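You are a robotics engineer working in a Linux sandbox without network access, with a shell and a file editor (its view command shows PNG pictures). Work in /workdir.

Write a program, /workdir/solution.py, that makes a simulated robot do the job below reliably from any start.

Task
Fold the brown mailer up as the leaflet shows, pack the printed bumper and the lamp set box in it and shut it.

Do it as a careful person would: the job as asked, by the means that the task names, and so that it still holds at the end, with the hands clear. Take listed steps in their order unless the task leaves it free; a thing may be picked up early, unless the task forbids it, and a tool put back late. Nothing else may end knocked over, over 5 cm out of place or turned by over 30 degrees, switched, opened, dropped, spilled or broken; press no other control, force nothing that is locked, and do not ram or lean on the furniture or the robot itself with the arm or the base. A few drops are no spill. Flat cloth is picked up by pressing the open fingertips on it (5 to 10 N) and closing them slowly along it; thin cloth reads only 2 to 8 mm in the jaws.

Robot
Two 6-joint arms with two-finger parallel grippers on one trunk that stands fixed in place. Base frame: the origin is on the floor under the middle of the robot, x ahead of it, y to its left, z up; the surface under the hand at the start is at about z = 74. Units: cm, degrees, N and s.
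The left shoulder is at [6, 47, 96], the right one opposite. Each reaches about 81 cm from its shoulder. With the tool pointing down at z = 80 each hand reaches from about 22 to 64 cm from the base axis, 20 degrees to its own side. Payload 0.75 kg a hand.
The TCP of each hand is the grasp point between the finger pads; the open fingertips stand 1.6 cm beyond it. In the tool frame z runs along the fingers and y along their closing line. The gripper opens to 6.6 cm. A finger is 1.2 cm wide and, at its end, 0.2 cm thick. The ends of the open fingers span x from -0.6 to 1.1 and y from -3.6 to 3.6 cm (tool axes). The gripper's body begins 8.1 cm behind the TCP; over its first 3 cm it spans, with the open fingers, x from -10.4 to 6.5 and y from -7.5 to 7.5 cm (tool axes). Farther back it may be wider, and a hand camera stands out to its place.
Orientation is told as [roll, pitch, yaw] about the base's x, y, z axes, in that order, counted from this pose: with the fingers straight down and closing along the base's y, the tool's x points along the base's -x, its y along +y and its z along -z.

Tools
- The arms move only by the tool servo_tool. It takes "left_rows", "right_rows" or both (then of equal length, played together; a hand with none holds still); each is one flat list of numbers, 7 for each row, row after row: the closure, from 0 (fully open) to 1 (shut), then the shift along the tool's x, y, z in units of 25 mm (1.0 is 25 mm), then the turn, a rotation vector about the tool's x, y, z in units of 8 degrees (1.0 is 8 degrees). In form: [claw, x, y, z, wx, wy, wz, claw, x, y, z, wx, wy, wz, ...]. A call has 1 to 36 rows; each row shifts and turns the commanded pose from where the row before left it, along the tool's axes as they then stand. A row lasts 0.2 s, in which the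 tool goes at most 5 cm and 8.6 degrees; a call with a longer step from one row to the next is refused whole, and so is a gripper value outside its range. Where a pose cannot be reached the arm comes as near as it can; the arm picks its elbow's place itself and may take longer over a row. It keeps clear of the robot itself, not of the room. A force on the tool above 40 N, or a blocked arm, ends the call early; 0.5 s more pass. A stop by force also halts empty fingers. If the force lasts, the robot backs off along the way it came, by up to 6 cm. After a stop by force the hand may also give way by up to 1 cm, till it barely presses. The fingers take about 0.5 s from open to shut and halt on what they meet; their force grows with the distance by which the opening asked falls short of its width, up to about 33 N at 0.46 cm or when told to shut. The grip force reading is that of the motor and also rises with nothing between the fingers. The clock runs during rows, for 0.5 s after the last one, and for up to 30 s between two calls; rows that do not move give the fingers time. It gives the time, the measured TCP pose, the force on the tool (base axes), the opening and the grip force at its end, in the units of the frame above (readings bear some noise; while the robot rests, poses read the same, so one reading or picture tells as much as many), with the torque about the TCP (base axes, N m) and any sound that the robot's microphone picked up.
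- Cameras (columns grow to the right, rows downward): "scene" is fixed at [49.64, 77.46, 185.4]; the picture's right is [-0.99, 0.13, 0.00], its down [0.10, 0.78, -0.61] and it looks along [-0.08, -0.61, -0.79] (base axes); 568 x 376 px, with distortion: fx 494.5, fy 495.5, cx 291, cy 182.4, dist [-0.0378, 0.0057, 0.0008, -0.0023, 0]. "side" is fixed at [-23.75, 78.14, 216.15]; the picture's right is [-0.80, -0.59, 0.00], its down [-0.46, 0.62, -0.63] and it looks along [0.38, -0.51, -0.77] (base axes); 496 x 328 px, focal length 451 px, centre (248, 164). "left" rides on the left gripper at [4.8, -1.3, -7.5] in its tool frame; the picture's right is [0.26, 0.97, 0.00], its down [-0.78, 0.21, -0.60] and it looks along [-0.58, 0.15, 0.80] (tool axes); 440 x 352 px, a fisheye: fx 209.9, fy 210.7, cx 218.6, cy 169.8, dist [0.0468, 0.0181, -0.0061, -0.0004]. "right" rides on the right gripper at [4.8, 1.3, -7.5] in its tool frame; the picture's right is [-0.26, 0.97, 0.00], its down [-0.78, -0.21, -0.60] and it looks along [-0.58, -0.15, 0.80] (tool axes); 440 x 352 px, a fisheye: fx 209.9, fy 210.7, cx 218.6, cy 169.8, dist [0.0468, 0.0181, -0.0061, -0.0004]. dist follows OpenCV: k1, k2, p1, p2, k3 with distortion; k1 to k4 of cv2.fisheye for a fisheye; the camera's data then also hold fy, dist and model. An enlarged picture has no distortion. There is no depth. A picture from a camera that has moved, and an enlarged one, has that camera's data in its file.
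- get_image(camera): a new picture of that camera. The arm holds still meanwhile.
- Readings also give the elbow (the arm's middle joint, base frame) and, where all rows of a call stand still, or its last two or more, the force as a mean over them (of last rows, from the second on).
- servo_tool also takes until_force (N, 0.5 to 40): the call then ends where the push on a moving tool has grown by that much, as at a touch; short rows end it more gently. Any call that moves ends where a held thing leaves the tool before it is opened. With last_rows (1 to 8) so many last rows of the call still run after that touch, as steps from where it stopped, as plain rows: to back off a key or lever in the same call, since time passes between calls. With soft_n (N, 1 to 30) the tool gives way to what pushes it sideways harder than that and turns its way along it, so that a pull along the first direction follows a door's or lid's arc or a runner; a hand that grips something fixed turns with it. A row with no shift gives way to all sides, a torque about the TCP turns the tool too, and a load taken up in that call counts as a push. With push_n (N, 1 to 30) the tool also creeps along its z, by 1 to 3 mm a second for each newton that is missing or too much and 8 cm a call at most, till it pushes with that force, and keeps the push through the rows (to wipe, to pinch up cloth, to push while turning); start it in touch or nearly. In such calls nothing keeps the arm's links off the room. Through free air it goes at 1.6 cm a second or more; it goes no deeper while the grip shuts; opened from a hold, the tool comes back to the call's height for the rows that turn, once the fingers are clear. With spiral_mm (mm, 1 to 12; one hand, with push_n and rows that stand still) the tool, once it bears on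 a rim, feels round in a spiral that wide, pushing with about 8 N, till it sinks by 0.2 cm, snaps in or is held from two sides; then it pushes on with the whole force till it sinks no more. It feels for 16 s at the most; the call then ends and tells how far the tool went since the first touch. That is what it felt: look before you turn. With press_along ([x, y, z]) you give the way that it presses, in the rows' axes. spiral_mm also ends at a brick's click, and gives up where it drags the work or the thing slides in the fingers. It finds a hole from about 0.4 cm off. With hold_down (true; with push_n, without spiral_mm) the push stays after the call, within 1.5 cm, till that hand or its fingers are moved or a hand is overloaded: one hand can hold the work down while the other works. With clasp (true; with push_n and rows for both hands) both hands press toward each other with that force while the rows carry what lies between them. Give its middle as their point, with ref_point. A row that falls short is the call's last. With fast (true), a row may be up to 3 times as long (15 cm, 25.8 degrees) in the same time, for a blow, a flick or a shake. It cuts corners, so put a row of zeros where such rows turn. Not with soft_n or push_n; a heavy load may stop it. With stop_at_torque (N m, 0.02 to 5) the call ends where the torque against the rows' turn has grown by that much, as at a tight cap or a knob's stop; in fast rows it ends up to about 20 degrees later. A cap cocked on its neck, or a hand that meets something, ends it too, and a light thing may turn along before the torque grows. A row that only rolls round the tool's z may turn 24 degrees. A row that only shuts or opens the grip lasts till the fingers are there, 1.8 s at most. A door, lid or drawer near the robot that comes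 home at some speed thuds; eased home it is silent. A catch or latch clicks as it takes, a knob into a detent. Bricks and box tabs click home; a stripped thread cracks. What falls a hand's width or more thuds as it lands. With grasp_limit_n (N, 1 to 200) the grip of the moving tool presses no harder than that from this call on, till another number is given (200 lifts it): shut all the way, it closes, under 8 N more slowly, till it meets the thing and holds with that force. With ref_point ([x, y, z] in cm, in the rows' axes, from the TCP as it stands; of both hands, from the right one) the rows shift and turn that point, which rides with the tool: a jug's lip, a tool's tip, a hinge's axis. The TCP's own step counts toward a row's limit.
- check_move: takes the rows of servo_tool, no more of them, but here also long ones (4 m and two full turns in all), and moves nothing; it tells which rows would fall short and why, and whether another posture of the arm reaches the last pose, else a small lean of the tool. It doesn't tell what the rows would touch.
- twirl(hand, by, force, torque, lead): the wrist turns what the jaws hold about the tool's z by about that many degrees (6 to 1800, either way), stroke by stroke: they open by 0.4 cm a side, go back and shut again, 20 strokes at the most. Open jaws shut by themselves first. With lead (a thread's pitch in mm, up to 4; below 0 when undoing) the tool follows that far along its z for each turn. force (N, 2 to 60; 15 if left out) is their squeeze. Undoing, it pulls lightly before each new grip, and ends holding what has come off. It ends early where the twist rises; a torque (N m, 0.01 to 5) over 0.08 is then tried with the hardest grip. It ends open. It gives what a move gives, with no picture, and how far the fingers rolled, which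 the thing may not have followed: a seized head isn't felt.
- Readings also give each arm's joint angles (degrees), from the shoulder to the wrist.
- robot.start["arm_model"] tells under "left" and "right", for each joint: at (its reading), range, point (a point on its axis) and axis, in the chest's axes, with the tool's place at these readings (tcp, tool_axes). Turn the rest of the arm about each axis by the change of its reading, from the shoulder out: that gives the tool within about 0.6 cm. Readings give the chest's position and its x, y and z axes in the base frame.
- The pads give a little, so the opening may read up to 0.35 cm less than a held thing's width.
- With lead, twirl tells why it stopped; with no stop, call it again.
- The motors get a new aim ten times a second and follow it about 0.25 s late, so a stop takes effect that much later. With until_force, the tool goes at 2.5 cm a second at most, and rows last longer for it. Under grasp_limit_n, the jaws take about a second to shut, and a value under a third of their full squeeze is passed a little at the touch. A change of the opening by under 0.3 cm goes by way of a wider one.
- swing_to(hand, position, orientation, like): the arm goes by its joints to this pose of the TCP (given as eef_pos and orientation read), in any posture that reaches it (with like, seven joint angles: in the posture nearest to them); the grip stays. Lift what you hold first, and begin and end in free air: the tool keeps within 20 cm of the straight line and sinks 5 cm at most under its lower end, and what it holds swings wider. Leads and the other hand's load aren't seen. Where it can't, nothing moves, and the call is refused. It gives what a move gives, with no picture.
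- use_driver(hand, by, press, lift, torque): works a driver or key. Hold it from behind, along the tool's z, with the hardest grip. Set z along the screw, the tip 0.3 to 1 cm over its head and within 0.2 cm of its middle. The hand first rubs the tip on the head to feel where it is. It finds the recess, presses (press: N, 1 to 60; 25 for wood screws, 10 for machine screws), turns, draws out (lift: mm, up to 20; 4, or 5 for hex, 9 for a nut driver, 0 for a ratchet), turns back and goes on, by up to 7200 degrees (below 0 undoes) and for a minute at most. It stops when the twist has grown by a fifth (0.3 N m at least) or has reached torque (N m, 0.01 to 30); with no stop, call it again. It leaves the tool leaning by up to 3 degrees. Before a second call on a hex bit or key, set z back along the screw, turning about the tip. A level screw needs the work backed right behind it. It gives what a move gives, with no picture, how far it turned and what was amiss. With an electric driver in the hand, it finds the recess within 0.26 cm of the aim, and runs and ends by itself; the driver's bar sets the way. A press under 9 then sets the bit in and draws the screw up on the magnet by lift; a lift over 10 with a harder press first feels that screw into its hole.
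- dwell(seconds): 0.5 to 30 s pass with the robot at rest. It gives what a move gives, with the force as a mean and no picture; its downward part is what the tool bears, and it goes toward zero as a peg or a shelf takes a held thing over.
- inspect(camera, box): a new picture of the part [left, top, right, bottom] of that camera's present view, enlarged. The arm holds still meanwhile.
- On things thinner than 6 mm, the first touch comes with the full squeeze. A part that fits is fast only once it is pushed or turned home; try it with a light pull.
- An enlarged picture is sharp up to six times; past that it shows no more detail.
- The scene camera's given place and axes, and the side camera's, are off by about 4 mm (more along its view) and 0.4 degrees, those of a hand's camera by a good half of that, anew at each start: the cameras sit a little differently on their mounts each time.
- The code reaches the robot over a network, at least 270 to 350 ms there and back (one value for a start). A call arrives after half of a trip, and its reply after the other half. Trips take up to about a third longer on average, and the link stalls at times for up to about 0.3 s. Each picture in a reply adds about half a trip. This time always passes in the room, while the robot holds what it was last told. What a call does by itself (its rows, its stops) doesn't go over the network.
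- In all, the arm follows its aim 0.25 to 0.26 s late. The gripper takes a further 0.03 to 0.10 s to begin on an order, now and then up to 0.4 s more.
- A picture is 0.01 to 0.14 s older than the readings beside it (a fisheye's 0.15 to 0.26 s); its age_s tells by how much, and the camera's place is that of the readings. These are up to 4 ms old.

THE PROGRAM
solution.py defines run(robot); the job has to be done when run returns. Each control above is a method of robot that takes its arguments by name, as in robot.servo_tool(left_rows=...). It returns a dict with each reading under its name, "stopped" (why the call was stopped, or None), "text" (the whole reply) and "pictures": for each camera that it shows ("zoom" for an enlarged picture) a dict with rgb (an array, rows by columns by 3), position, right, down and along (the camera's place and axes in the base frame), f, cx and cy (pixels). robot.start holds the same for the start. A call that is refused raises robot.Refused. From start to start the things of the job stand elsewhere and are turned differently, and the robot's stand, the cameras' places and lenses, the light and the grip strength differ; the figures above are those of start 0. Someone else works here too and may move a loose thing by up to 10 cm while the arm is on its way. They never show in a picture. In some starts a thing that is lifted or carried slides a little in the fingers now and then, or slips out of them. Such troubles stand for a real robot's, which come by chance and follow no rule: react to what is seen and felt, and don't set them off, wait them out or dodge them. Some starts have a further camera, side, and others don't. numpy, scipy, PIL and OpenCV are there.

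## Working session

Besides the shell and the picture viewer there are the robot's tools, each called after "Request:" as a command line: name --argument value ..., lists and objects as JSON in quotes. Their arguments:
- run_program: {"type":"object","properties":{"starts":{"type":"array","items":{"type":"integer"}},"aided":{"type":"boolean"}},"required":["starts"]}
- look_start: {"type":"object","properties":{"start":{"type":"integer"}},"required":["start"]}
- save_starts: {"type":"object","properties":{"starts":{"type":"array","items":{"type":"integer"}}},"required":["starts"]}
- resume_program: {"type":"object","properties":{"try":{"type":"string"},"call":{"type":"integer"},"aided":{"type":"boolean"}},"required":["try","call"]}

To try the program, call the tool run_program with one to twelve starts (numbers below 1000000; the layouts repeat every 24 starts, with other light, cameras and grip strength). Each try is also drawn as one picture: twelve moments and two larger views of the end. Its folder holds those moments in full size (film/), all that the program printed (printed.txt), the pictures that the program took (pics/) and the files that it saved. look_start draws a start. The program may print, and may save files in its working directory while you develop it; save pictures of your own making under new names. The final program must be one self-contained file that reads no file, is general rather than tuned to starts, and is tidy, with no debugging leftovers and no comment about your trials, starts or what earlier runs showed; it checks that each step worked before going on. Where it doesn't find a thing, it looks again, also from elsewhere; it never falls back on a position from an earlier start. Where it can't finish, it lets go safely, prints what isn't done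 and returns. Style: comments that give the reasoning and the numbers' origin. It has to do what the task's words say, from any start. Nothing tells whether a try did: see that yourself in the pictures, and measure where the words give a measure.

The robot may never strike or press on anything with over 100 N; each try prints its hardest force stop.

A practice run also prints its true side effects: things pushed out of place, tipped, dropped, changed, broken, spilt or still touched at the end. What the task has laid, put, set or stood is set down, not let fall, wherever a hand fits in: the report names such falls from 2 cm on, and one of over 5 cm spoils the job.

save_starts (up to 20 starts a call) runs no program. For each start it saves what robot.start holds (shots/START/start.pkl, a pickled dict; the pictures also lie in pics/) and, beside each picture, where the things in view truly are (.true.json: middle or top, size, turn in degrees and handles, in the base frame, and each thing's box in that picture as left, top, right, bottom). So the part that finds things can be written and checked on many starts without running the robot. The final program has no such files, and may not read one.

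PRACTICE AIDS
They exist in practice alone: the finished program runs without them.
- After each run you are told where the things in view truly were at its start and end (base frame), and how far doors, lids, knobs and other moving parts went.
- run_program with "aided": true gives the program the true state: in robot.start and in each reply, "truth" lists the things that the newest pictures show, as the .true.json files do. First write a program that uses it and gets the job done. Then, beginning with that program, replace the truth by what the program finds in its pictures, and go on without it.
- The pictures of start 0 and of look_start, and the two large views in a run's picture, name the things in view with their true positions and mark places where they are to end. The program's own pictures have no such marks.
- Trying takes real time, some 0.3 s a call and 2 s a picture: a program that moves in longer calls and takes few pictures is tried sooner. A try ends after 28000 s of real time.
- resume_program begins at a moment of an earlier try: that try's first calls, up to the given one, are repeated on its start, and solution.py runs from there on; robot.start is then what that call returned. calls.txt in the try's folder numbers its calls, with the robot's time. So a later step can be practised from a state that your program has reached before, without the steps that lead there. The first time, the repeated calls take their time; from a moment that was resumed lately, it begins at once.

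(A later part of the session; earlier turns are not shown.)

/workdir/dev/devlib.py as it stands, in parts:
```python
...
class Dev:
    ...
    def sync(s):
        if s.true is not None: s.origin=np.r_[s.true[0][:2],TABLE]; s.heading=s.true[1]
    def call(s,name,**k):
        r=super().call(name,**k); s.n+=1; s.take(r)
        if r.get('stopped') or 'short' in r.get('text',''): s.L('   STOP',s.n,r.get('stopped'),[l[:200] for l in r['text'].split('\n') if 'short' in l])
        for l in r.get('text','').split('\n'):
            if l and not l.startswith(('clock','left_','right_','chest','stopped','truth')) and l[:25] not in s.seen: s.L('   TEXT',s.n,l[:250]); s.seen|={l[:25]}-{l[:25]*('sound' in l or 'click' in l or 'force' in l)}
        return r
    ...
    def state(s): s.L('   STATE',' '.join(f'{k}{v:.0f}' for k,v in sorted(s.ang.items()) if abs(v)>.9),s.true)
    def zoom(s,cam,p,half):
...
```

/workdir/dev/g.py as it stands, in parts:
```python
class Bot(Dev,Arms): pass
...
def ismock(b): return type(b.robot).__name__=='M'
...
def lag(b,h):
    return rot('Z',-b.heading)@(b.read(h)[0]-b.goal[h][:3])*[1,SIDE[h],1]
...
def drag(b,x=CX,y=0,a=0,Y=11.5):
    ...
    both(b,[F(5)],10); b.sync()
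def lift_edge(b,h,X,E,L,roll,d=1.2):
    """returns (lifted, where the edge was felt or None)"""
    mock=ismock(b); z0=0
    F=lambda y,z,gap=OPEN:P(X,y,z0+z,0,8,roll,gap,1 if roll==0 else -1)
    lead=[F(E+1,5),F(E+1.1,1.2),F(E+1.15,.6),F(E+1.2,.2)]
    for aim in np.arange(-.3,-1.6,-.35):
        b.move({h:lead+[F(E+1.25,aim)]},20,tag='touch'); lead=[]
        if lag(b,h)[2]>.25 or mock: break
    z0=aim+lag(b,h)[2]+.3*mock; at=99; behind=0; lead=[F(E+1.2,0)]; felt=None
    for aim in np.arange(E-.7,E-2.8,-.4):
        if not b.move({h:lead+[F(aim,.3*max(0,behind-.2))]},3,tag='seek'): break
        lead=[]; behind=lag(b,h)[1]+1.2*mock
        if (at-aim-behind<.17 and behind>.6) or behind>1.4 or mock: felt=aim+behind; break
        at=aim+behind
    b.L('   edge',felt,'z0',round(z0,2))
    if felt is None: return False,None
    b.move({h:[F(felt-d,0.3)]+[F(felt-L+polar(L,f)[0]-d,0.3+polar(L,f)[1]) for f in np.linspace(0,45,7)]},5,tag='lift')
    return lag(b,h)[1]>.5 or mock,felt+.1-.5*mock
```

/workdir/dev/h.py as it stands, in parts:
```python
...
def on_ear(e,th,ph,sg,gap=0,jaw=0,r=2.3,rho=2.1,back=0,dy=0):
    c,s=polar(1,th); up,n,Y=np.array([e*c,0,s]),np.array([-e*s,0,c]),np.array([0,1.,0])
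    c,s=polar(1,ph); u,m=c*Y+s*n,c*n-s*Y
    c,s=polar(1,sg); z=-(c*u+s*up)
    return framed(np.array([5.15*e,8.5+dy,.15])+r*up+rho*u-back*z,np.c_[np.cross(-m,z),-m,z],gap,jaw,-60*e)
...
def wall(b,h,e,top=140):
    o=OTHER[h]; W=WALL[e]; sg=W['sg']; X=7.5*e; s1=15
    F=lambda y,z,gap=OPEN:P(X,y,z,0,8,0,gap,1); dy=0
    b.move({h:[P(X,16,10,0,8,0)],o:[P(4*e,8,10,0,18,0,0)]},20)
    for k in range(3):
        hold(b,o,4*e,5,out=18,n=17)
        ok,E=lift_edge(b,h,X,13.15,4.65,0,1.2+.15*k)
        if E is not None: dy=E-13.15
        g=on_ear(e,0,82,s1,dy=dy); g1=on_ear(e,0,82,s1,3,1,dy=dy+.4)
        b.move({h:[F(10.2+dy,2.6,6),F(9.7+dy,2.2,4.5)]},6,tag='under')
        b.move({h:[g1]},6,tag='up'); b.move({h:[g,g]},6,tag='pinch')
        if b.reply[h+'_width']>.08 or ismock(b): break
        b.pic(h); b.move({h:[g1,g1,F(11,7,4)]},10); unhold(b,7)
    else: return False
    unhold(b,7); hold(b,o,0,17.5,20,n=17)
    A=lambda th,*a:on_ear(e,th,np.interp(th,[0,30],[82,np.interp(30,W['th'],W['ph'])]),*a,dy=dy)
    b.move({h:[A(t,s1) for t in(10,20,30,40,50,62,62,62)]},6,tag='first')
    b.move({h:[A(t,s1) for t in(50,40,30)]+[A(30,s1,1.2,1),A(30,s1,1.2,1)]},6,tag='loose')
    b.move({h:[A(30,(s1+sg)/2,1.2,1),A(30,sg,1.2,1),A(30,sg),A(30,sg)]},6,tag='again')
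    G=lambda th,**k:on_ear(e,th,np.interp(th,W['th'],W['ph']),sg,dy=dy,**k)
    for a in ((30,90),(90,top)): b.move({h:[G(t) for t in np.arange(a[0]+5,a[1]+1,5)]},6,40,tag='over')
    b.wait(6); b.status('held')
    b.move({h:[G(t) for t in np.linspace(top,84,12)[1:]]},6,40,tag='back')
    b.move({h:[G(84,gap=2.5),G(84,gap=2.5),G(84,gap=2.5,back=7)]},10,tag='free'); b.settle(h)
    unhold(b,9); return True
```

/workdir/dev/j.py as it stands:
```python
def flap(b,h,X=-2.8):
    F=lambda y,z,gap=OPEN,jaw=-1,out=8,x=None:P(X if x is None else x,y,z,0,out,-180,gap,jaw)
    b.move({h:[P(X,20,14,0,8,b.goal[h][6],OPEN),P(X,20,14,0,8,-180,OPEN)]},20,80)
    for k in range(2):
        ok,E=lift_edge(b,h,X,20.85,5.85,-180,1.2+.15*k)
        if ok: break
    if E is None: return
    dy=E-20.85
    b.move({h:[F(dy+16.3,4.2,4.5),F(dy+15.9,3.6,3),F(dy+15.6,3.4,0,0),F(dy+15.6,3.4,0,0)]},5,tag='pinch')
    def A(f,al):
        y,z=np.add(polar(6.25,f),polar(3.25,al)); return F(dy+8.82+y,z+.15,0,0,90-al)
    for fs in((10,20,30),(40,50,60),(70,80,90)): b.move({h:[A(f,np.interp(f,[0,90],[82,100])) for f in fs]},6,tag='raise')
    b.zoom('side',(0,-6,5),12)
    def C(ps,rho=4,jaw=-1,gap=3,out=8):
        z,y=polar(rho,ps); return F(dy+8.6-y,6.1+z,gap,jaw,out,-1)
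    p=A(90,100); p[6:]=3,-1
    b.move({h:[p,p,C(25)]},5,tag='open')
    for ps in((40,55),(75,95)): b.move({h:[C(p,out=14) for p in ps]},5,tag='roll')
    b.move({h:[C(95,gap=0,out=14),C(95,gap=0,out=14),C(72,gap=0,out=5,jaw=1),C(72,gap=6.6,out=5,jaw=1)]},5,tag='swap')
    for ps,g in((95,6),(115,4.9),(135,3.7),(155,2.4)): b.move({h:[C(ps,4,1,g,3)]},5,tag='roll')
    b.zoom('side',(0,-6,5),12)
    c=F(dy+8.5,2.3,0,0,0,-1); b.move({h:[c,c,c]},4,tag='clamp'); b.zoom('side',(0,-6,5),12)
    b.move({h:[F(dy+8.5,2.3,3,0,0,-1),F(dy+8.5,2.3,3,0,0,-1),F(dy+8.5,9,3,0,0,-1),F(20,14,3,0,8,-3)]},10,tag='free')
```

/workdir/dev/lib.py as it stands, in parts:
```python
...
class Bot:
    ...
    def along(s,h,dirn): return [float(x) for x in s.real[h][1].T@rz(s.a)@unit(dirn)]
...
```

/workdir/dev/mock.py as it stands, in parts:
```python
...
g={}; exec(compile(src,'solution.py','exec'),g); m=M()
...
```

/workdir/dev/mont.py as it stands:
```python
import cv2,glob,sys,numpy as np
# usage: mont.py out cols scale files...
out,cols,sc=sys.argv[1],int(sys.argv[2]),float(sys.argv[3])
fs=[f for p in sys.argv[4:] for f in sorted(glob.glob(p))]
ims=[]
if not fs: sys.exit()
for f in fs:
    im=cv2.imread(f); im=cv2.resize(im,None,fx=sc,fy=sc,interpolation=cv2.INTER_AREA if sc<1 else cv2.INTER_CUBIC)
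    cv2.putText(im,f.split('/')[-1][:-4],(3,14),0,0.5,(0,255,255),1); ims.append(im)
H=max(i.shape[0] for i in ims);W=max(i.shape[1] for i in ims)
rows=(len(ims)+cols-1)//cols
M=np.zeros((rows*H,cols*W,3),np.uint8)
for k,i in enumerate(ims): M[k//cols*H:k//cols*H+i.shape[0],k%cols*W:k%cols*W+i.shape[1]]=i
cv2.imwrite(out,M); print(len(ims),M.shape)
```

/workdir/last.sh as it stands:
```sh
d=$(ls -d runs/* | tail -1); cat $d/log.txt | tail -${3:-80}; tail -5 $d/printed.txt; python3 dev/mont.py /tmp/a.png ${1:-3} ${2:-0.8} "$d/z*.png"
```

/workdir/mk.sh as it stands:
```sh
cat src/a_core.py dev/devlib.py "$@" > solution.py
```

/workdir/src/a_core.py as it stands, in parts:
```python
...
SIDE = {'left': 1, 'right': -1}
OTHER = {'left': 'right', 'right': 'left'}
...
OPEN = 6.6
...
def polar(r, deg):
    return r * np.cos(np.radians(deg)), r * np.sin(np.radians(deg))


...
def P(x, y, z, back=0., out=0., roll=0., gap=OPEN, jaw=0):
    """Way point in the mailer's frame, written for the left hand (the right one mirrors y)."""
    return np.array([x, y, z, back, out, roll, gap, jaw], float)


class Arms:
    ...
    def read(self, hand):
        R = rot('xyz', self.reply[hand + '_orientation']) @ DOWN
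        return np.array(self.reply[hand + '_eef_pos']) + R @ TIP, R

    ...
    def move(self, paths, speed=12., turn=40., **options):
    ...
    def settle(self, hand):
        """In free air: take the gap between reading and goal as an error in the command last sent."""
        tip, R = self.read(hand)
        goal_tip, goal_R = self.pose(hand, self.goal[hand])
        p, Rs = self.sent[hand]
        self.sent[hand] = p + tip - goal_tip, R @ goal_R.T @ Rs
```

```bash
cd /workdir && python3 - <<'EOF'
s=open('/workdir/dev/g.py').read()
s=s[:s.index('def lift_edge')]+'''def lift_edge(b,h,X,E,L,roll,d=1.2):
    """lifts a flat edge and leaves the outer finger under the panel; returns where the edge was felt or None"""
    mock=ismock(b); z0=0
    F=lambda y,z,dx=0:P(X+dx,y,z0+z,0,8,roll,OPEN,1 if roll==0 else -1)
    lead=[F(E+1,5),F(E+1.1,1.2),F(E+1.15,.6),F(E+1.2,.2)]
    for aim in np.arange(-.3,-1.6,-.35):
        b.move({h:lead+[F(E+1.25,aim)]},20,tag='touch'); lead=[]
        if lag(b,h)[2]>.25 or mock: break
    z0=aim+lag(b,h)[2]+.3*mock; at=99; behind=0; lead=[F(E+1.2,0)]; felt=None
    for aim in np.arange(E-.7,E-2.8,-.4):
        if not b.move({h:lead+[F(aim,.3*max(0,behind-.2),-.35)]},3,tag='seek'): break
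        lead=[]; behind=lag(b,h)[1]+1.2*mock
        if (at-aim-behind<.17 and behind>.6) or behind>1.4 or mock: felt=aim+behind; break
        at=aim+behind
    b.L('   edge',felt,'z0',round(z0,2))
    if felt is None: return None
    A=lambda f,r=L,d=d,dx=-.35:F(felt-L+polar(r,f)[0]-d,0.3+polar(r,f)[1],dx)
    b.move({h:[A(f) for f in np.linspace(0,48,7)]},5,tag='lift')
    b.move({h:[A(48,L,0,0),A(40,L+1,0,0),A(20,L+1.2,0,0),F(felt+1,.4),F(felt+.3,.3)]},10,tag='off')
    b.move({h:[F(felt-.7,.35),A(15,L-.3,.7,0),A(30,L-1,.7,0),A(42,L-1.5,.5,0)]},5,tag='under')
    return felt+.1-.5*mock
'''
open('/workdir/dev/g.py','w').write(s)
s=open('/workdir/dev/j.py').read()
a=s.index("    for k in range(2)"); c=s.index("    def A(f,al)")
s=s[:a]+'''    for k in range(2):
        E=lift_edge(b,h,X,20.85,5.85,-180,1.2+.15*k)
        if E is None: return
        dy=E-20.85
        b.move({h:[F(dy+16.6,3.2,4.5),F(dy+16.1,3.3,3),F(dy+15.6,3.4,0,0),F(dy+15.6,3.4,0,0)]},5,tag='pinch')
        if b.reply[h+'_width']>.08 or ismock(b): break
        b.move({h:[F(dy+16.3,3.4,3),F(dy+16.3,3.4,3),F(dy+18,9,4)]},10)
'''+s[c:]
open('/workdir/dev/j.py','w').write(s)
s=open('/workdir/dev/h.py').read()
s=s.replace("ok,E=lift_edge","E=lift_edge").replace("        b.move({h:[F(10.2+dy,2.6,6),F(9.7+dy,2.2,4.5)]},6,tag='under')\n        b.move({h:[g1]},6,tag='up'); b.move({h:[g,g]},6,tag='pinch')","        b.move({h:[F(9.7+dy,2.2,4.5),g1,g,g]},6,tag='pinch')")
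open('/workdir/dev/h.py','w').write(s)
EOF
cat > dev/r3.py <<'EOF'
import pickle
def calib(b):
    drag(b,37,0,0); data=[]
    park=P(0,24,14,0,10,0,0)
    for h in SIDE:
        b.move({OTHER[h]:[park],h:[P(0,14,12,0,10,0,OPEN)]},20,80)
        L=[P(0,14,12,0,10,0),P(-7.5,10,2,0,8,0),P(7.5,10,2,0,8,0),on_ear(1,90,-5,35,OPEN)+[0,0,2,0,0,0,0,0],on_ear(1,140,-55,35,OPEN)+[0,0,2,0,0,0,0,0],P(7.5,10,4,0,8,0),on_ear(-1,30,82,48,OPEN),on_ear(-1,90,0,48,OPEN)+[0,0,2,0,0,0,0,0],on_ear(-1,140,-40,48,OPEN)+[0,0,2,0,0,0,0,0],
           P(0,14,8,0,20,-90),P(-3,9,5,5,65,-90),P(3,9,5,-5,65,-90),P(0,14,8,0,20,-90),P(-2.8,18,2,0,8,-180),P(-1,6,7,0,8,-180),P(0,10,10,0,10,0),P(-5.2,4.5,3.2,0,25,90),P(0,0,3,0,0,90),P(0,4,10,-20,0,0),P(0,4,10,20,0,0)]
        for i,p in enumerate(L):
            b.move({h:[p,p,p]},20,80)
            r=b.call('get_image',camera=h); data.append((h,i,p,{k:v for k,v in r.items()}))
    pickle.dump(data,open('calib.pkl','wb'))
def run(robot):
    b=Bot(robot)
    if robot.start['clock']<1: return calib(b)
    b.sync(); b.state()
    if min(b.ang['B'],b.ang['F'])<70: return
    b.move({'right':[P(0,20,12,0,30,-90,3)]},15,60); b.settle('right')
    flap(b,'right'); b.state(); b.zoom('scene',(0,0,5),14)
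EOF
sh mk.sh dev/g.py dev/h.py dev/i.py dev/j.py dev/r3.py; CX=37 CY=0 python3 dev/mock.py
```

```text
(no output)
```

Request:
run_program --starts '[6,31,22]' --aided true

```text
start 6: the program ran to its end; ended at 160 s after 86 calls; force stops 0; side effects: none; picture: runs/051_start6/film.png
truly, at the start (base frame, cm): brown mailer middle [37.9, 1.3, 74.1], turned -96.0 degrees; printed bumper middle [34.1, 37.4, 74.8], turned 142.0 degrees; brown mailer inside top [38.3, 1.2, 74.3], turned -96.0 degrees; lamp set box middle [33.4, -26.6, 74.9], turned -78.0 degrees; brown mailer right wall top middle [36.3, -13.6, 74.1], turned to -0.0 degrees (shut 90.0, open 0.0); brown mailer right outer wall middle [36.7, -10.4, 74.1], turned to -0.0 degrees (shut 90.0, open 0.0); brown mailer right inner wall middle [36.0, -16.7, 74.1], turned to -0.0 degrees (shut 90.0, open 0.0); brown mailer right front ear middle [28.9, -8.6, 74.1], turned to -0.0 degrees (shut 90.0, open 0.0); brown mailer left front ear middle [31.1, 12.8, 74.1], turned to -0.0 degrees (shut 90.0, open 0.0); brown mailer left wall top middle [39.4, 16.2, 74.1], turned to -0.0 degrees (shut 90.0, open 0.0); brown mailer left outer wall middle [39.1, 13.0, 74.1], turned to -0.0 degrees (shut 90.0, open 0.0); brown mailer left inner wall middle [39.7, 19.3, 74.1], turned to -0.0 degrees (shut 90.0, open 0.0); brown mailer right back ear middle [44.6, -10.2, 74.1], turned to 0.0 degrees (shut 90.0, open 0.0); brown mailer front wall middle [29.9, 2.1, 74.1], turned to 0.0 degrees (shut 90.0, open 0.0); brown mailer left back ear middle [46.9, 11.2, 74.1], turned to 0.0 degrees (shut 90.0, open 0.0); brown mailer back wall middle [45.9, 0.5, 74.1], turned to -0.0 degrees (shut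 90.0, open 0.0)
truly, at the end (base frame, cm): brown mailer middle [37.0, 0.0, 74.2], turned -90.0 degrees; printed bumper middle [34.1, 37.4, 74.8], turned 142.0 degrees; brown mailer inside top [37.4, 0.0, 74.3], turned -90.0 degrees; lamp set box middle [33.4, -26.6, 74.9], turned -78.0 degrees; brown mailer right outer wall middle [37.1, -11.8, 74.2], turned to 0.0 degrees (shut 90.0, open 0.0); brown mailer back wall middle [45.1, 0.0, 74.1], turned to 0.0 degrees (shut 90.0, open 0.0); brown mailer front wall middle [29.0, -0.1, 74.2], turned to 0.1 degrees (shut 90.0, open 0.0); brown mailer right back ear middle [45.0, -10.7, 74.2], turned to 0.0 degrees (shut 90.0, open 0.0); brown mailer right front ear middle [29.2, -10.8, 74.2], turned to 0.0 degrees (shut 90.0, open 0.0); brown mailer right wall top middle [37.1, -15.0, 74.2], turned to 0.3 degrees (shut 90.0, open 0.0); brown mailer left inner wall middle [36.9, 18.1, 74.2], turned to -0.0 degrees (shut 90.0, open 0.0); brown mailer right inner wall middle [37.1, -18.2, 74.2], turned to -0.0 degrees (shut 90.0, open 0.0); brown mailer left wall top middle [36.9, 15.0, 74.2], turned to 0.4 degrees (shut 90.0, open 0.0); brown mailer left outer wall middle [36.9, 11.7, 74.2], turned to 0.0 degrees (shut 90.0, open 0.0); brown mailer lid middle [52.9, 0.1, 74.2], turned to 0.0 degrees (shut 90.0, open 0.0); brown mailer left back ear middle [44.8, 10.8, 74.2], turned to 0.0 degrees (shut 90.0, open 0.0)
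truly, parts that move: brown mailer right wall top turns from 90 (shut) to 0 (open) degrees: -0 at the start, -0 to 0.3 on the way, 0.3 at the end; brown mailer right outer wall turns from 90 (shut) to 0 (open) degrees: -0 at the start, -0 to -0 on the way, 0 at the end; brown mailer right inner wall turns from 90 (shut) to 0 (open) degrees: -0 at the start, -0 to -0 on the way, -0 at the end; brown mailer right front ear turns from 90 (shut) to 0 (open) degrees: -0 at the start, -0 to -0 on the way, 0 at the end; brown mailer left front ear turns from 90 (shut) to 0 (open) degrees: -0 at the start, -0 to -0 on the way, 0 at the end; brown mailer left wall top turns from 90 (shut) to 0 (open) degrees: -0 at the start, -0 to 0.4 on the way, 0.4 at the end; brown mailer left outer wall turns from 90 (shut) to 0 (open) degrees: -0 at the start, -0 to -0 on the way, 0 at the end; brown mailer left inner wall turns from 90 (shut) to 0 (open) degrees: -0 at the start, -0 to -0 on the way, -0 at the end

start 31: the program ran to its end; ended at 164 s after 86 calls; force stops 0; side effects: none; picture: runs/051_start31/film.png
truly, at the start (base frame, cm): brown mailer middle [35.4, 0.2, 74.1], turned -77.0 degrees; printed bumper middle [50.4, 33.4, 74.8], turned 136.0 degrees; brown mailer inside top [35.8, 0.2, 74.3], turned -77.0 degrees; lamp set box middle [35.5, -34.4, 74.9], turned -30.0 degrees; brown mailer right front ear middle [30.1, -12.1, 74.1], turned to -0.0 degrees (shut 90.0, open 0.0); brown mailer right outer wall middle [38.1, -11.3, 74.1], turned to -0.0 degrees (shut 90.0, open 0.0); brown mailer right wall top middle [38.8, -14.4, 74.1], turned to -0.0 degrees (shut 90.0, open 0.0); brown mailer right inner wall middle [39.5, -17.5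, 74.1], turned to -0.0 degrees (shut 90.0, open 0.0); brown mailer front wall middle [27.6, -1.6, 74.1], turned to 0.0 degrees (shut 90.0, open 0.0); brown mailer right back ear middle [45.6, -8.5, 74.1], turned to 0.0 degrees (shut 90.0, open 0.0); brown mailer left front ear middle [25.3, 8.8, 74.1], turned to -0.0 degrees (shut 90.0, open 0.0); brown mailer left outer wall middle [32.8, 11.6, 74.1], turned to -0.0 degrees (shut 90.0, open 0.0); brown mailer left wall top middle [32.1, 14.8, 74.1], turned to -0.0 degrees (shut 90.0, open 0.0); brown mailer left inner wall middle [31.4, 17.8, 74.1], turned to -0.0 degrees (shut 90.0, open 0.0); brown mailer back wall middle [43.3, 2.0, 74.1], turned to -0.0 degrees (shut 90.0, open 0.0); brown mailer left back ear middle [40.7, 12.4, 74.1], turned to 0.0 degrees (shut 90.0, open 0.0)
truly, at the end (base frame, cm): brown mailer middle [37.0, 0.1, 74.2], turned -89.0 degrees; printed bumper middle [50.4, 33.4, 74.8], turned 136.0 degrees; brown mailer inside top [37.4, 0.1, 74.3], turned -89.0 degrees; lamp set box middle [35.5, -34.4, 74.9], turned -30.0 degrees; brown mailer right outer wall middle [37.1, -11.6, 74.2], turned to -0.0 degrees (shut 90.0, open 0.0); brown mailer back wall middle [45.1, 0.2, 74.2], turned to 0.0 degrees (shut 90.0, open 0.0); brown mailer right back ear middle [45.0, -10.5, 74.2], turned to 0.1 degrees (shut 90.0, open 0.0); brown mailer front wall middle [29.0, 0.0, 74.2], turned to 0.1 degrees (shut 90.0, open 0.0); brown mailer right wall top middle [37.2, -14.9, 74.2], turned to 0.3 degrees (shut 90.0, open 0.0); brown mailer right front ear middle [29.2, -10.7, 74.2], turned to 0.0 degrees (shut 90.0, open 0.0); brown mailer left inner wall middle [36.8, 18.2, 74.2], turned to -0.0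 degrees (shut 90.0, open 0.0); brown mailer right inner wall middle [37.2, -18.0, 74.2], turned to -0.0 degrees (shut 90.0, open 0.0); brown mailer left wall top middle [36.9, 15.1, 74.2], turned to 0.3 degrees (shut 90.0, open 0.0); brown mailer lid middle [53.0, 0.3, 74.2], turned to 0.0 degrees (shut 90.0, open 0.0); brown mailer right lid wing middle [53.1, -9.5, 74.2], turned to 0.0 degrees (shut 90.0, open 0.0); brown mailer left outer wall middle [36.9, 11.9, 74.2], turned to -0.0 degrees (shut 90.0, open 0.0)
truly, parts that move: brown mailer right front ear turns from 90 (shut) to 0 (open) degrees: -0 at the start, -0 to -0 on the way, 0 at the end; brown mailer right outer wall turns from 90 (shut) to 0 (open) degrees: -0 at the start, -0 to -0 on the way, -0 at the end; brown mailer right wall top turns from 90 (shut) to 0 (open) degrees: -0 at the start, -0 to 0.3 on the way, 0.3 at the end; brown mailer right inner wall turns from 90 (shut) to 0 (open) degrees: -0 at the start, -0 to -0 on the way, -0 at the end; brown mailer front wall turns from 90 (shut) to 0 (open) degrees: 0 at the start, 0 to 0.1 on the way, 0.1 at the end; brown mailer right back ear turns from 90 (shut) to 0 (open) degrees: 0 at the start, 0 to 0.1 on the way, 0.1 at the end; brown mailer left front ear turns from 90 (shut) to 0 (open) degrees: -0 at the start, -0 to -0 on the way, 0 at the end; brown mailer left outer wall turns from 90 (shut) to 0 (open) degrees: -0 at the start, -0 to -0 on the way, -0 at the end

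start 22: the program ran to its end; ended at 162 s after 86 calls; force stops 0; side effects: none; picture: runs/051_start22/film.png
truly, at the start (base frame, cm): brown mailer middle [36.4, -5.0, 74.1], turned -85.0 degrees; printed bumper middle [44.6, 24.8, 74.8], turned -161.0 degrees; brown mailer inside top [36.8, -5.0, 74.3], turned -85.0 degrees; lamp set box middle [45.7, -35.9, 74.9], turned 173.0 degrees; brown mailer left wall top middle [35.1, 9.9, 74.1], turned to -0.0 degrees (shut 90.0, open 0.0); brown mailer left outer wall middle [35.4, 6.7, 74.1], turned to -0.0 degrees (shut 90.0, open 0.0); brown mailer left inner wall middle [34.8, 13.1, 74.1], turned to -0.0 degrees (shut 90.0, open 0.0); brown mailer left front ear middle [27.6, 5.0, 74.1], turned to -0.0 degrees (shut 90.0, open 0.0); brown mailer left back ear middle [43.4, 6.4, 74.1], turned to 0.0 degrees (shut 90.0, open 0.0); brown mailer front wall middle [28.4, -5.7, 74.1], turned to 0.0 degrees (shut 90.0, open 0.0); brown mailer back wall middle [44.5, -4.3, 74.1], turned to -0.0 degrees (shut 90.0, open 0.0); brown mailer left lid wing middle [51.5, 6.2, 74.1], turned to 0.0 degrees (shut 90.0, open 0.0); brown mailer right front ear middle [29.5, -16.4, 74.1], turned to -0.0 degrees (shut 90.0, open 0.0); brown mailer right outer wall middle [37.4, -16.7, 74.1], turned to -0.0 degrees (shut 90.0, open 0.0); brown mailer right wall top middle [37.7, -19.9, 74.1], turned to -0.0 degrees (shut 90.0, open 0.0); brown mailer lid middle [52.3, -3.6, 74.1], turned to -0.0 degrees (shut 90.0, open 0.0)
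truly, at the end (base frame, cm): brown mailer middle [36.9, 0.3, 74.2], turned -91.0 degrees; printed bumper middle [44.6, 24.8, 74.8], turned -161.0 degrees; brown mailer inside top [37.3, 0.3, 74.3], turned -91.0 degrees; lamp set box middle [45.7, -35.9, 74.9], turned 173.0 degrees; brown mailer right outer wall middle [36.8, -11.5, 74.2], turned to -0.0 degrees (shut 90.0, open 0.0); brown mailer back wall middle [45.0, 0.2, 74.2], turned to 0.0 degrees (shut 90.0, open 0.0); brown mailer front wall middle [28.9, 0.4, 74.2], turned to 0.1 degrees (shut 90.0, open 0.0); brown mailer right back ear middle [44.7, -10.5, 74.2], turned to -0.0 degrees (shut 90.0, open 0.0); brown mailer right front ear middle [28.9, -10.4, 74.2], turned to 0.1 degrees (shut 90.0, open 0.0); brown mailer right wall top middle [36.8, -14.7, 74.2], turned to 0.7 degrees (shut 90.0, open 0.0); brown mailer left inner wall middle [37.1, 18.4, 74.2], turned to -0.0 degrees (shut 90.0, open 0.0); brown mailer right inner wall middle [36.8, -17.9, 74.2], turned to -0.0 degrees (shut 90.0, open 0.0); brown mailer left wall top middle [37.1, 15.3, 74.2], turned to 0.3 degrees (shut 90.0, open 0.0); brown mailer left outer wall middle [37.0, 12.0, 74.2], turned to -0.0 degrees (shut 90.0, open 0.0); brown mailer lid middle [52.9, 0.1, 74.2], turned to -0.0 degrees (shut 90.0, open 0.0); brown mailer left back ear middle [44.9, 10.9, 74.2], turned to 0.0 degrees (shut 90.0, open 0.0)
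truly, parts that move: brown mailer left wall top turns from 90 (shut) to 0 (open) degrees: -0 at the start, -0 to 0.3 on the way, 0.3 at the end; brown mailer left outer wall turns from 90 (shut) to 0 (open) degrees: -0 at the start, -0 to -0 on the way, -0 at the end; brown mailer left inner wall turns from 90 (shut) to 0 (open) degrees: -0 at the start, -0 to -0 on the way, -0 at the end; brown mailer left front ear turns from 90 (shut) to 0 (open) degrees: -0 at the start, -0 to -0 on the way, 0 at the end; brown mailer left back ear turns from 90 (shut) to 0 (open) degrees: 0 at the start, 0 to 0 on the way, 0 at the end; brown mailer front wall turns from 90 (shut) to 0 (open) degrees: 0 at the start, 0 to 0.1 on the way, 0.1 at the end; brown mailer back wall turns from 90 (shut) to 0 (open) degrees: -0 at the start, -0 to -0 on the way, 0 at the end; brown mailer left lid wing turns from 90 (shut) to 0 (open) degrees: 0 at the start, 0 to 0 on the way, 0 at the end
```

Request:
resume_program --try "050_start6" --call 107 --aided true

```text
start 6: the program ran to its end; ended at 301 s after 28 calls; force stops 1, the hardest at 40 N; side effects: mailer front is still touched; picture: runs/052_start6/film.png
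truly, at the start (base frame, cm): brown mailer middle [37.9, 1.3, 74.1], turned -96.0 degrees; printed bumper middle [34.1, 37.4, 74.8], turned 142.0 degrees; brown mailer inside top [38.3, 1.2, 74.3], turned -96.0 degrees; lamp set box middle [33.4, -26.6, 74.9], turned -78.0 degrees; brown mailer right wall top middle [36.3, -13.6, 74.1], turned to -0.0 degrees (shut 90.0, open 0.0); brown mailer right outer wall middle [36.7, -10.4, 74.1], turned to -0.0 degrees (shut 90.0, open 0.0); brown mailer right inner wall middle [36.0, -16.7, 74.1], turned to -0.0 degrees (shut 90.0, open 0.0); brown mailer right front ear middle [28.9, -8.6, 74.1], turned to -0.0 degrees (shut 90.0, open 0.0); brown mailer left front ear middle [31.1, 12.8, 74.1], turned to -0.0 degrees (shut 90.0, open 0.0); brown mailer left wall top middle [39.4, 16.2, 74.1], turned to -0.0 degrees (shut 90.0, open 0.0); brown mailer left outer wall middle [39.1, 13.0, 74.1], turned to -0.0 degrees (shut 90.0, open 0.0); brown mailer left inner wall middle [39.7, 19.3, 74.1], turned to -0.0 degrees (shut 90.0, open 0.0); brown mailer right back ear middle [44.6, -10.2, 74.1], turned to 0.0 degrees (shut 90.0, open 0.0); brown mailer front wall middle [29.9, 2.1, 74.1], turned to 0.0 degrees (shut 90.0, open 0.0); brown mailer left back ear middle [46.9, 11.2, 74.1], turned to 0.0 degrees (shut 90.0, open 0.0); brown mailer back wall middle [45.9, 0.5, 74.1], turned to -0.0 degrees (shut 90.0, open 0.0)
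truly, at the end (base frame, cm): brown mailer middle [38.4, 2.3, 74.2], turned -93.0 degrees; printed bumper middle [34.1, 37.4, 74.8], turned 142.0 degrees; brown mailer inside top [38.8, 2.3, 74.3], turned -93.0 degrees; lamp set box middle [33.4, -26.6, 74.9], turned -78.0 degrees; brown mailer left front ear middle [35.9, 11.0, 76.9], turned to 88.2 degrees (shut 90.0, open 0.0); brown mailer front wall middle [33.2, 2.5, 77.0], turned to 90.6 degrees (shut 90.0, open 0.0); brown mailer left outer wall middle [38.9, 14.0, 74.2], turned to 0.9 degrees (shut 90.0, open 0.0); brown mailer left back ear middle [42.3, 10.2, 77.3], turned to 99.9 degrees (shut 90.0, open 0.0); brown mailer left wall top middle [39.1, 17.3, 74.2], turned to 0.1 degrees (shut 90.0, open 0.0); brown mailer back wall middle [44.2, 2.0, 77.0], turned to 77.2 degrees (shut 90.0, open 0.0); brown mailer right inner wall middle [37.8, -9.8, 80.1], turned to 91.1 degrees (shut 90.0, open 0.0); brown mailer right wall top middle [37.7, -11.5, 77.8], turned to 6.3 degrees (shut 90.0, open 0.0); brown mailer right front ear middle [35.1, -6.0, 76.9], turned to 90.1 degrees (shut 90.0, open 0.0); brown mailer left inner wall middle [39.2, 20.4, 74.3], turned to -0.1 degrees (shut 90.0, open 0.0); brown mailer left lid wing middle [46.4, 11.7, 84.7], turned to 0.3 degrees (shut 90.0, open 0.0); brown mailer lid middle [45.9, 1.9, 84.7], turned to -0.5 degrees (shut 90.0, open 0.0)
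truly, parts that move: brown mailer right wall top turns from 90 (shut) to 0 (open) degrees: -0 at the start, -0.7 to 17.7 on the way, 6.3 at the end; brown mailer right outer wall turns from 90 (shut) to 0 (open) degrees: -0 at the start, -6.6 to 90.7 on the way, 32.8 at the end; brown mailer right inner wall turns from 90 (shut) to 0 (open) degrees: -0 at the start, -0 to 154.6 on the way, 91.1 at the end; brown mailer right front ear turns from 90 (shut) to 0 (open) degrees: -0 at the start, -6.7 to 172 on the way, 90.1 at the end; brown mailer left front ear turns from 90 (shut) to 0 (open) degrees: -0 at the start, -38.4 to 172 on the way, 88.2 at the end; brown mailer left wall top turns from 90 (shut) to 0 (open) degrees: -0 at the start, -0 to 0.4 on the way, 0.1 at the end; brown mailer left outer wall turns from 90 (shut) to 0 (open) degrees: -0 at the start, -0 to 1 on the way, 0.9 at the end; brown mailer left inner wall turns from 90 (shut) to 0 (open) degrees: -0 at the start, -0.1 to -0 on the way, -0.1 at the end
```

```bash
cd /workdir; sh last.sh 3 0.9 40 | cut -c1-170
```

```text
   STATE B78 F91 Lbe100 Lfe88 Rbe100 Rfe101 Rw1 (array([38. ,  2.4, 74.2]), -4.0, 0)
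   TEXT 1 right joints allow a turn about the tool's z of: [260.0, -90.0]
   TEXT 1 stops so far: 1, the hardest at 40 N
3 touch |r -2.8,-19.0,0.6 e-0.0,-0.2,0.4 F-2,0,22 w6.62 |box 0.1,0.0 0
4 seek |r -2.8,-17.8,0.5 e0.4,-0.9,-0.1 F-10,-22,15 w6.62 |box 0.1,0.0 0
5 seek |r -2.8,-17.8,0.5 e0.4,-1.3,-0.3 F-10,-26,12 w6.62 |box 0.1,0.0 0
   edge 21.035730350762545 z0 0.09
6 lift |r -2.8,-15.0,5.1 e0.4,-0.4,-0.1 F-0,-5,-7 w6.61 |box 0.1,0.0 1 Ri47 Rt14
7 off |r -2.8,-18.3,0.5 e0.0,-0.2,-0.3 F-8,-10,4 w6.56 |box 0.1,0.0 1 Ri20 Rt0
8 under |r -2.5,-15.1,3.5 e0.3,-0.4,-0.3 F-7,-13,4 w6.60 |box 0.1,0.0 1 Ri45 Rt10
9 pinch |r -2.6,-15.6,3.4 e0.2,0.3,0.0 F10,18,-8 w0.15 |box 0.1,0.0 0 Ri58 Ro11
10 raise |r -2.8,-14.5,6.1 e-0.0,0.1,-0.5 F-7,-8,-3 w0.15 |box 0.1,-0.1 0 t1 Ri44 Ro35 Rt8
11 raise |r -2.8,-12.3,7.9 e-0.0,-0.3,-0.9 F-9,-14,-4 w0.15 |box 0.2,-0.1 1 t1 Ri31 Ro59 Rt4
12 raise |r -2.7,-9.0,8.7 e0.1,-0.5,-0.9 F-11,-21,-2 w0.15 |box 0.3,-0.1 1 t1 Ri14 Ro88 Rt-0
   TEXT 13 taken
   TEXT 14 3.91 times; it has an f, cx and cy of its own
15 open |r -0.9,-6.0,9.3 e0.1,-0.3,-0.6 F12,19,-2 w3.01 |box 0.3,-0.1 1 Ri38 Rt6
16 roll |r -0.7,-4.3,8.4 e0.3,-0.1,-0.3 F-8,-15,4 w3.00 |box 0.3,-0.1 1 Ri57 Ro91 Rt13
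17 roll |r -0.8,-3.6,5.8 e0.2,-0.2,-0.3 F4,2,8 w3.00 |box 0.3,-0.1 1 Ri97 Rt17 !! HH 2.1 cam/rail@3/4
18 swap |r -0.7,-8.5,6.6 e0.3,-0.1,-0.4 F10,18,-4 w6.56 |box 0.3,-0.1 1 Rbe80 Ri99 Ro29 Rt10
19 roll |r -0.7,-8.2,5.3 e0.3,-0.3,-0.3 F-10,-15,3 w5.95 |box 0.3,-0.1 1 Ri116 Ro28 Rt13
20 roll |r -0.7,-7.9,4.0 e0.3,-0.1,-0.3 F-6,-11,6 w4.90 |box 0.3,-0.1 1 Rbe95 Ri137 Ro34
21 roll |r -0.8,-8.2,2.8 e0.2,-0.3,-0.4 F2,3,6 w3.68 |box 0.3,-0.1 1 Ri151 Ro28
22 roll |r -0.8,-8.7,2.1 e0.2,-0.3,-0.4 F2,3,6 w2.38 |box 0.3,-0.1 1 Ri154 Rt18
24 clamp |r -0.9,-8.9,1.9 e0.1,-0.1,-0.4 F-9,-13,2 w0.17 |box 0.4,-0.1 1 Rfe90 Ro33 Rt16
26 free |r -2.8,-20.1,13.8 e0.2,-0.1,-0.2 F10,12,-2 w2.98 |box 0.4,-0.1 1 Ri91 Rt6
   STATE B77 F91 Lbe100 Lfe88 Rbe96 Rfe90 Ri91 Ro33 Rt6 Rw1 (array([38.4,  2.3, 74.2]), -3.0, 0)
   TEXT 28 3.18 times; it has an f, cx and cy of its own
4 (678, 1533, 3)
```

View /tmp/a.png

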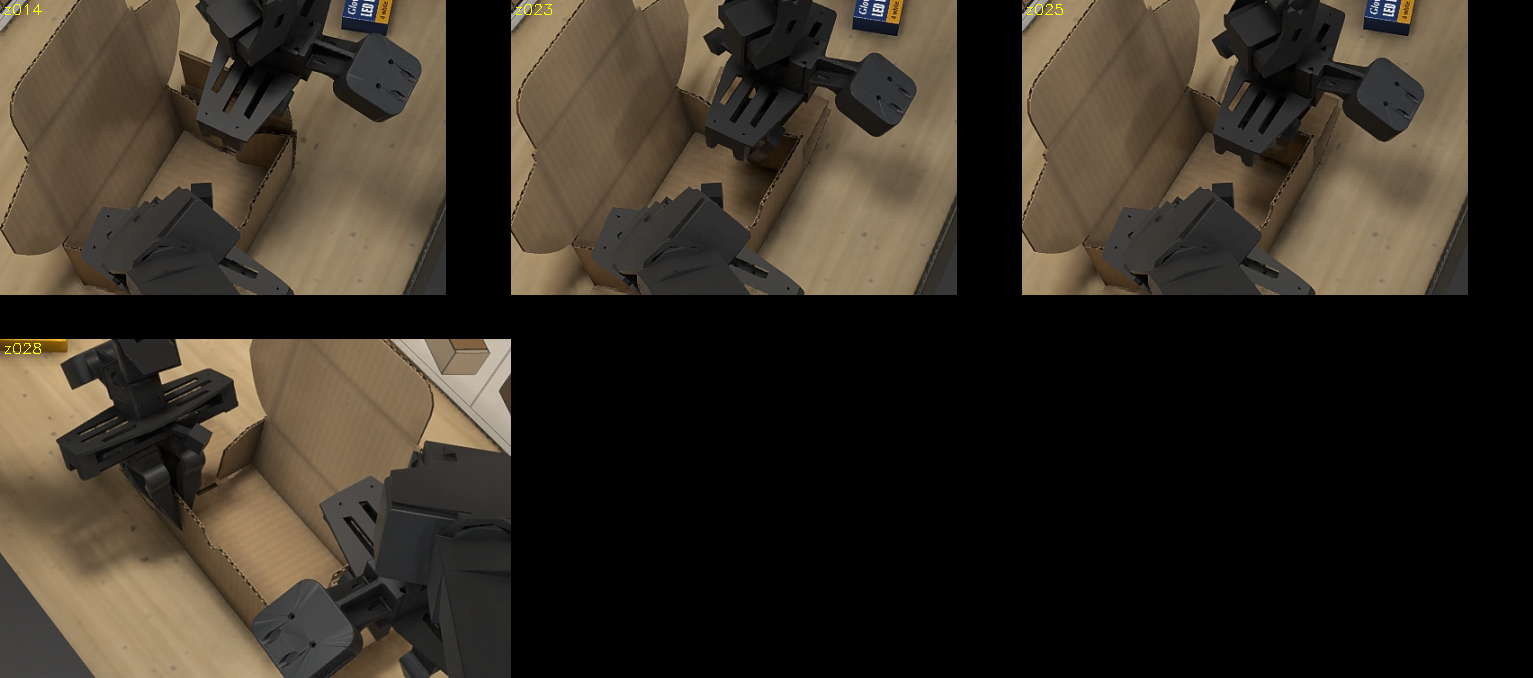

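```bash
cd /workdir
cat > dev/cal.py <<'EOF'
import pickle,numpy as np,cv2,sys
from scipy.optimize import least_squares
exec(open('/workdir/src/a_core.py').read())
def proj(c,P,pos=None,R=None):
    R=np.c_[c['right'],c['down'],c['along']] if R is None else R; pos=np.array(c['position']) if pos is None else pos
    d=(P-pos)@R; r=np.hypot(d[:,0],d[:,1]); th=np.arctan2(r,d[:,2]); k=c['dist']
    td=th*(1+k[0]*th**2+k[1]*th**4+k[2]*th**6+k[3]*th**8)
    return np.c_[c['cx']+c['f']*td*d[:,0]/r,c['cy']+c['fy']*td*d[:,1]/r],th
if __name__=='__main__':
    D=pickle.load(open('/workdir/runs/051_start31/calib.pkl','rb'))
    h,i,p,r=D[1]; print(r.keys()); print([(t['name'][13:],t.get('box')) for t in (r['truth']['things'] if isinstance(r['truth'],dict) else r['truth'])])
    ims=[d[3]['pictures'][d[0]]['rgb'][:,:,::-1] for d in D[:20]]
    cv2.imwrite('/tmp/a.png',cv2.resize(np.vstack([np.hstack(ims[i:i+5]) for i in range(0,20,5)]),None,fx=.8,fy=.8,interpolation=cv2.INTER_AREA))
EOF
python3 dev/cal.py
```

```text
dict_keys(['stopped', 'text', 'taken', 'truth', 'pictures'])
[('', None), ('r', None), ('inside', None), ('', None), ('left front ear', None), ('left outer wall', None), ('left wall top', None), ('front wall', None), ('left inner wall', None), ('left back ear', None), ('right inner wall', None), ('right wall top', None), ('back wall', None), ('right outer wall', None), ('right front ear', None), ('right back ear', None)]
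```

View /tmp/a.png

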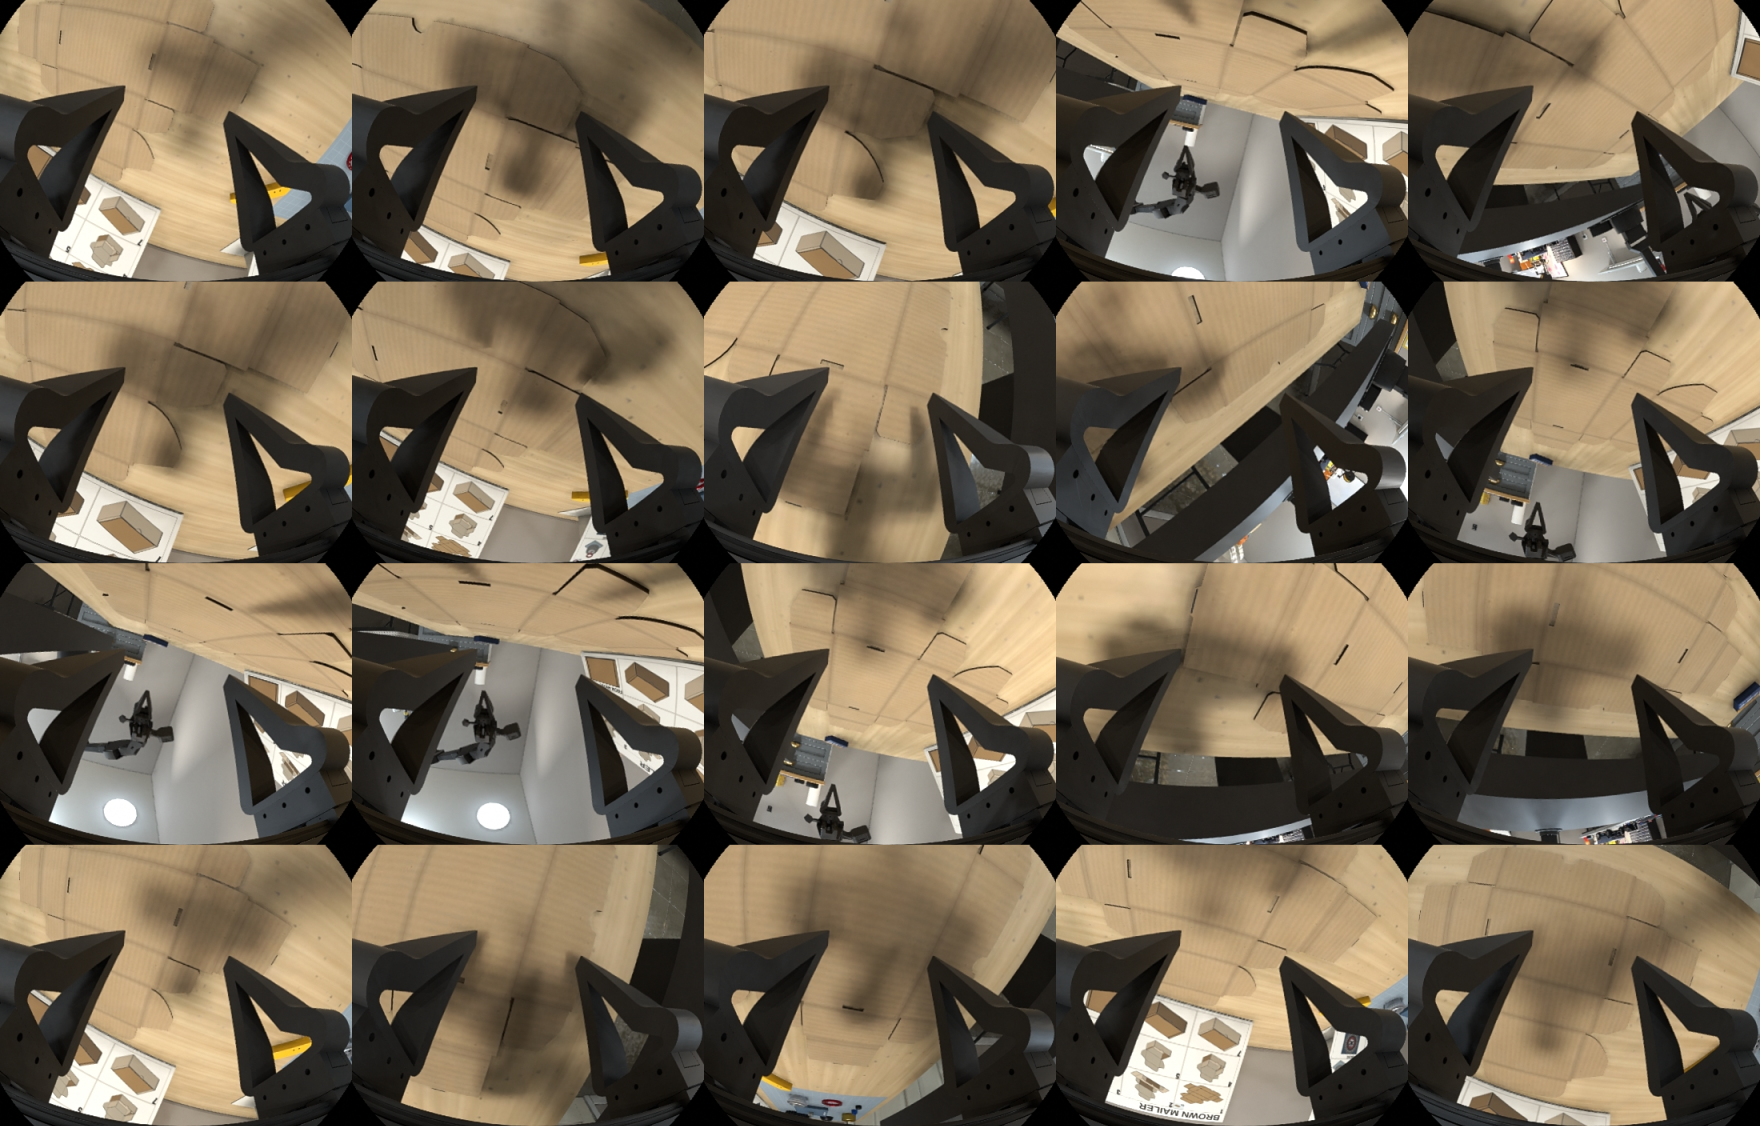

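```bash
cd /workdir && python3 - <<'EOF'
import pickle,numpy as np,cv2
rows=[]
def chroma(rgb):
    g=np.log(cv2.GaussianBlur(rgb.astype(np.float32),(0,0),1.0)+1); c=g[...,0]+g[...,2]-2*g[...,1]
    v=g[...,1]; m=np.median(c[v>4.5]); return np.clip(128+(c-m)*700,0,255).astype(np.uint8)
ims=[]
for s in (6,31,22):
    D=pickle.load(open(f'runs/051_start{s}/calib.pkl','rb'))
    for i in (0,29):
        rgb=D[i][3]['pictures'][D[i][0]]['rgb']; ims+= [rgb[:,:,::-1],cv2.cvtColor(chroma(rgb),8)]
for s in (2,9,17,28):
    rgb=pickle.load(open(f'shots/{s}/start.pkl','rb'))['pictures']['right']['rgb']; ims+= [rgb[:,:,::-1],cv2.cvtColor(chroma(rgb),8)]
cv2.imwrite('/tmp/a.png',cv2.resize(np.vstack([np.hstack(ims[i:i+4]) for i in range(0,20,4)]),None,fx=.8,fy=.8,interpolation=cv2.INTER_AREA))
EOF
```

```text
(no output)
```

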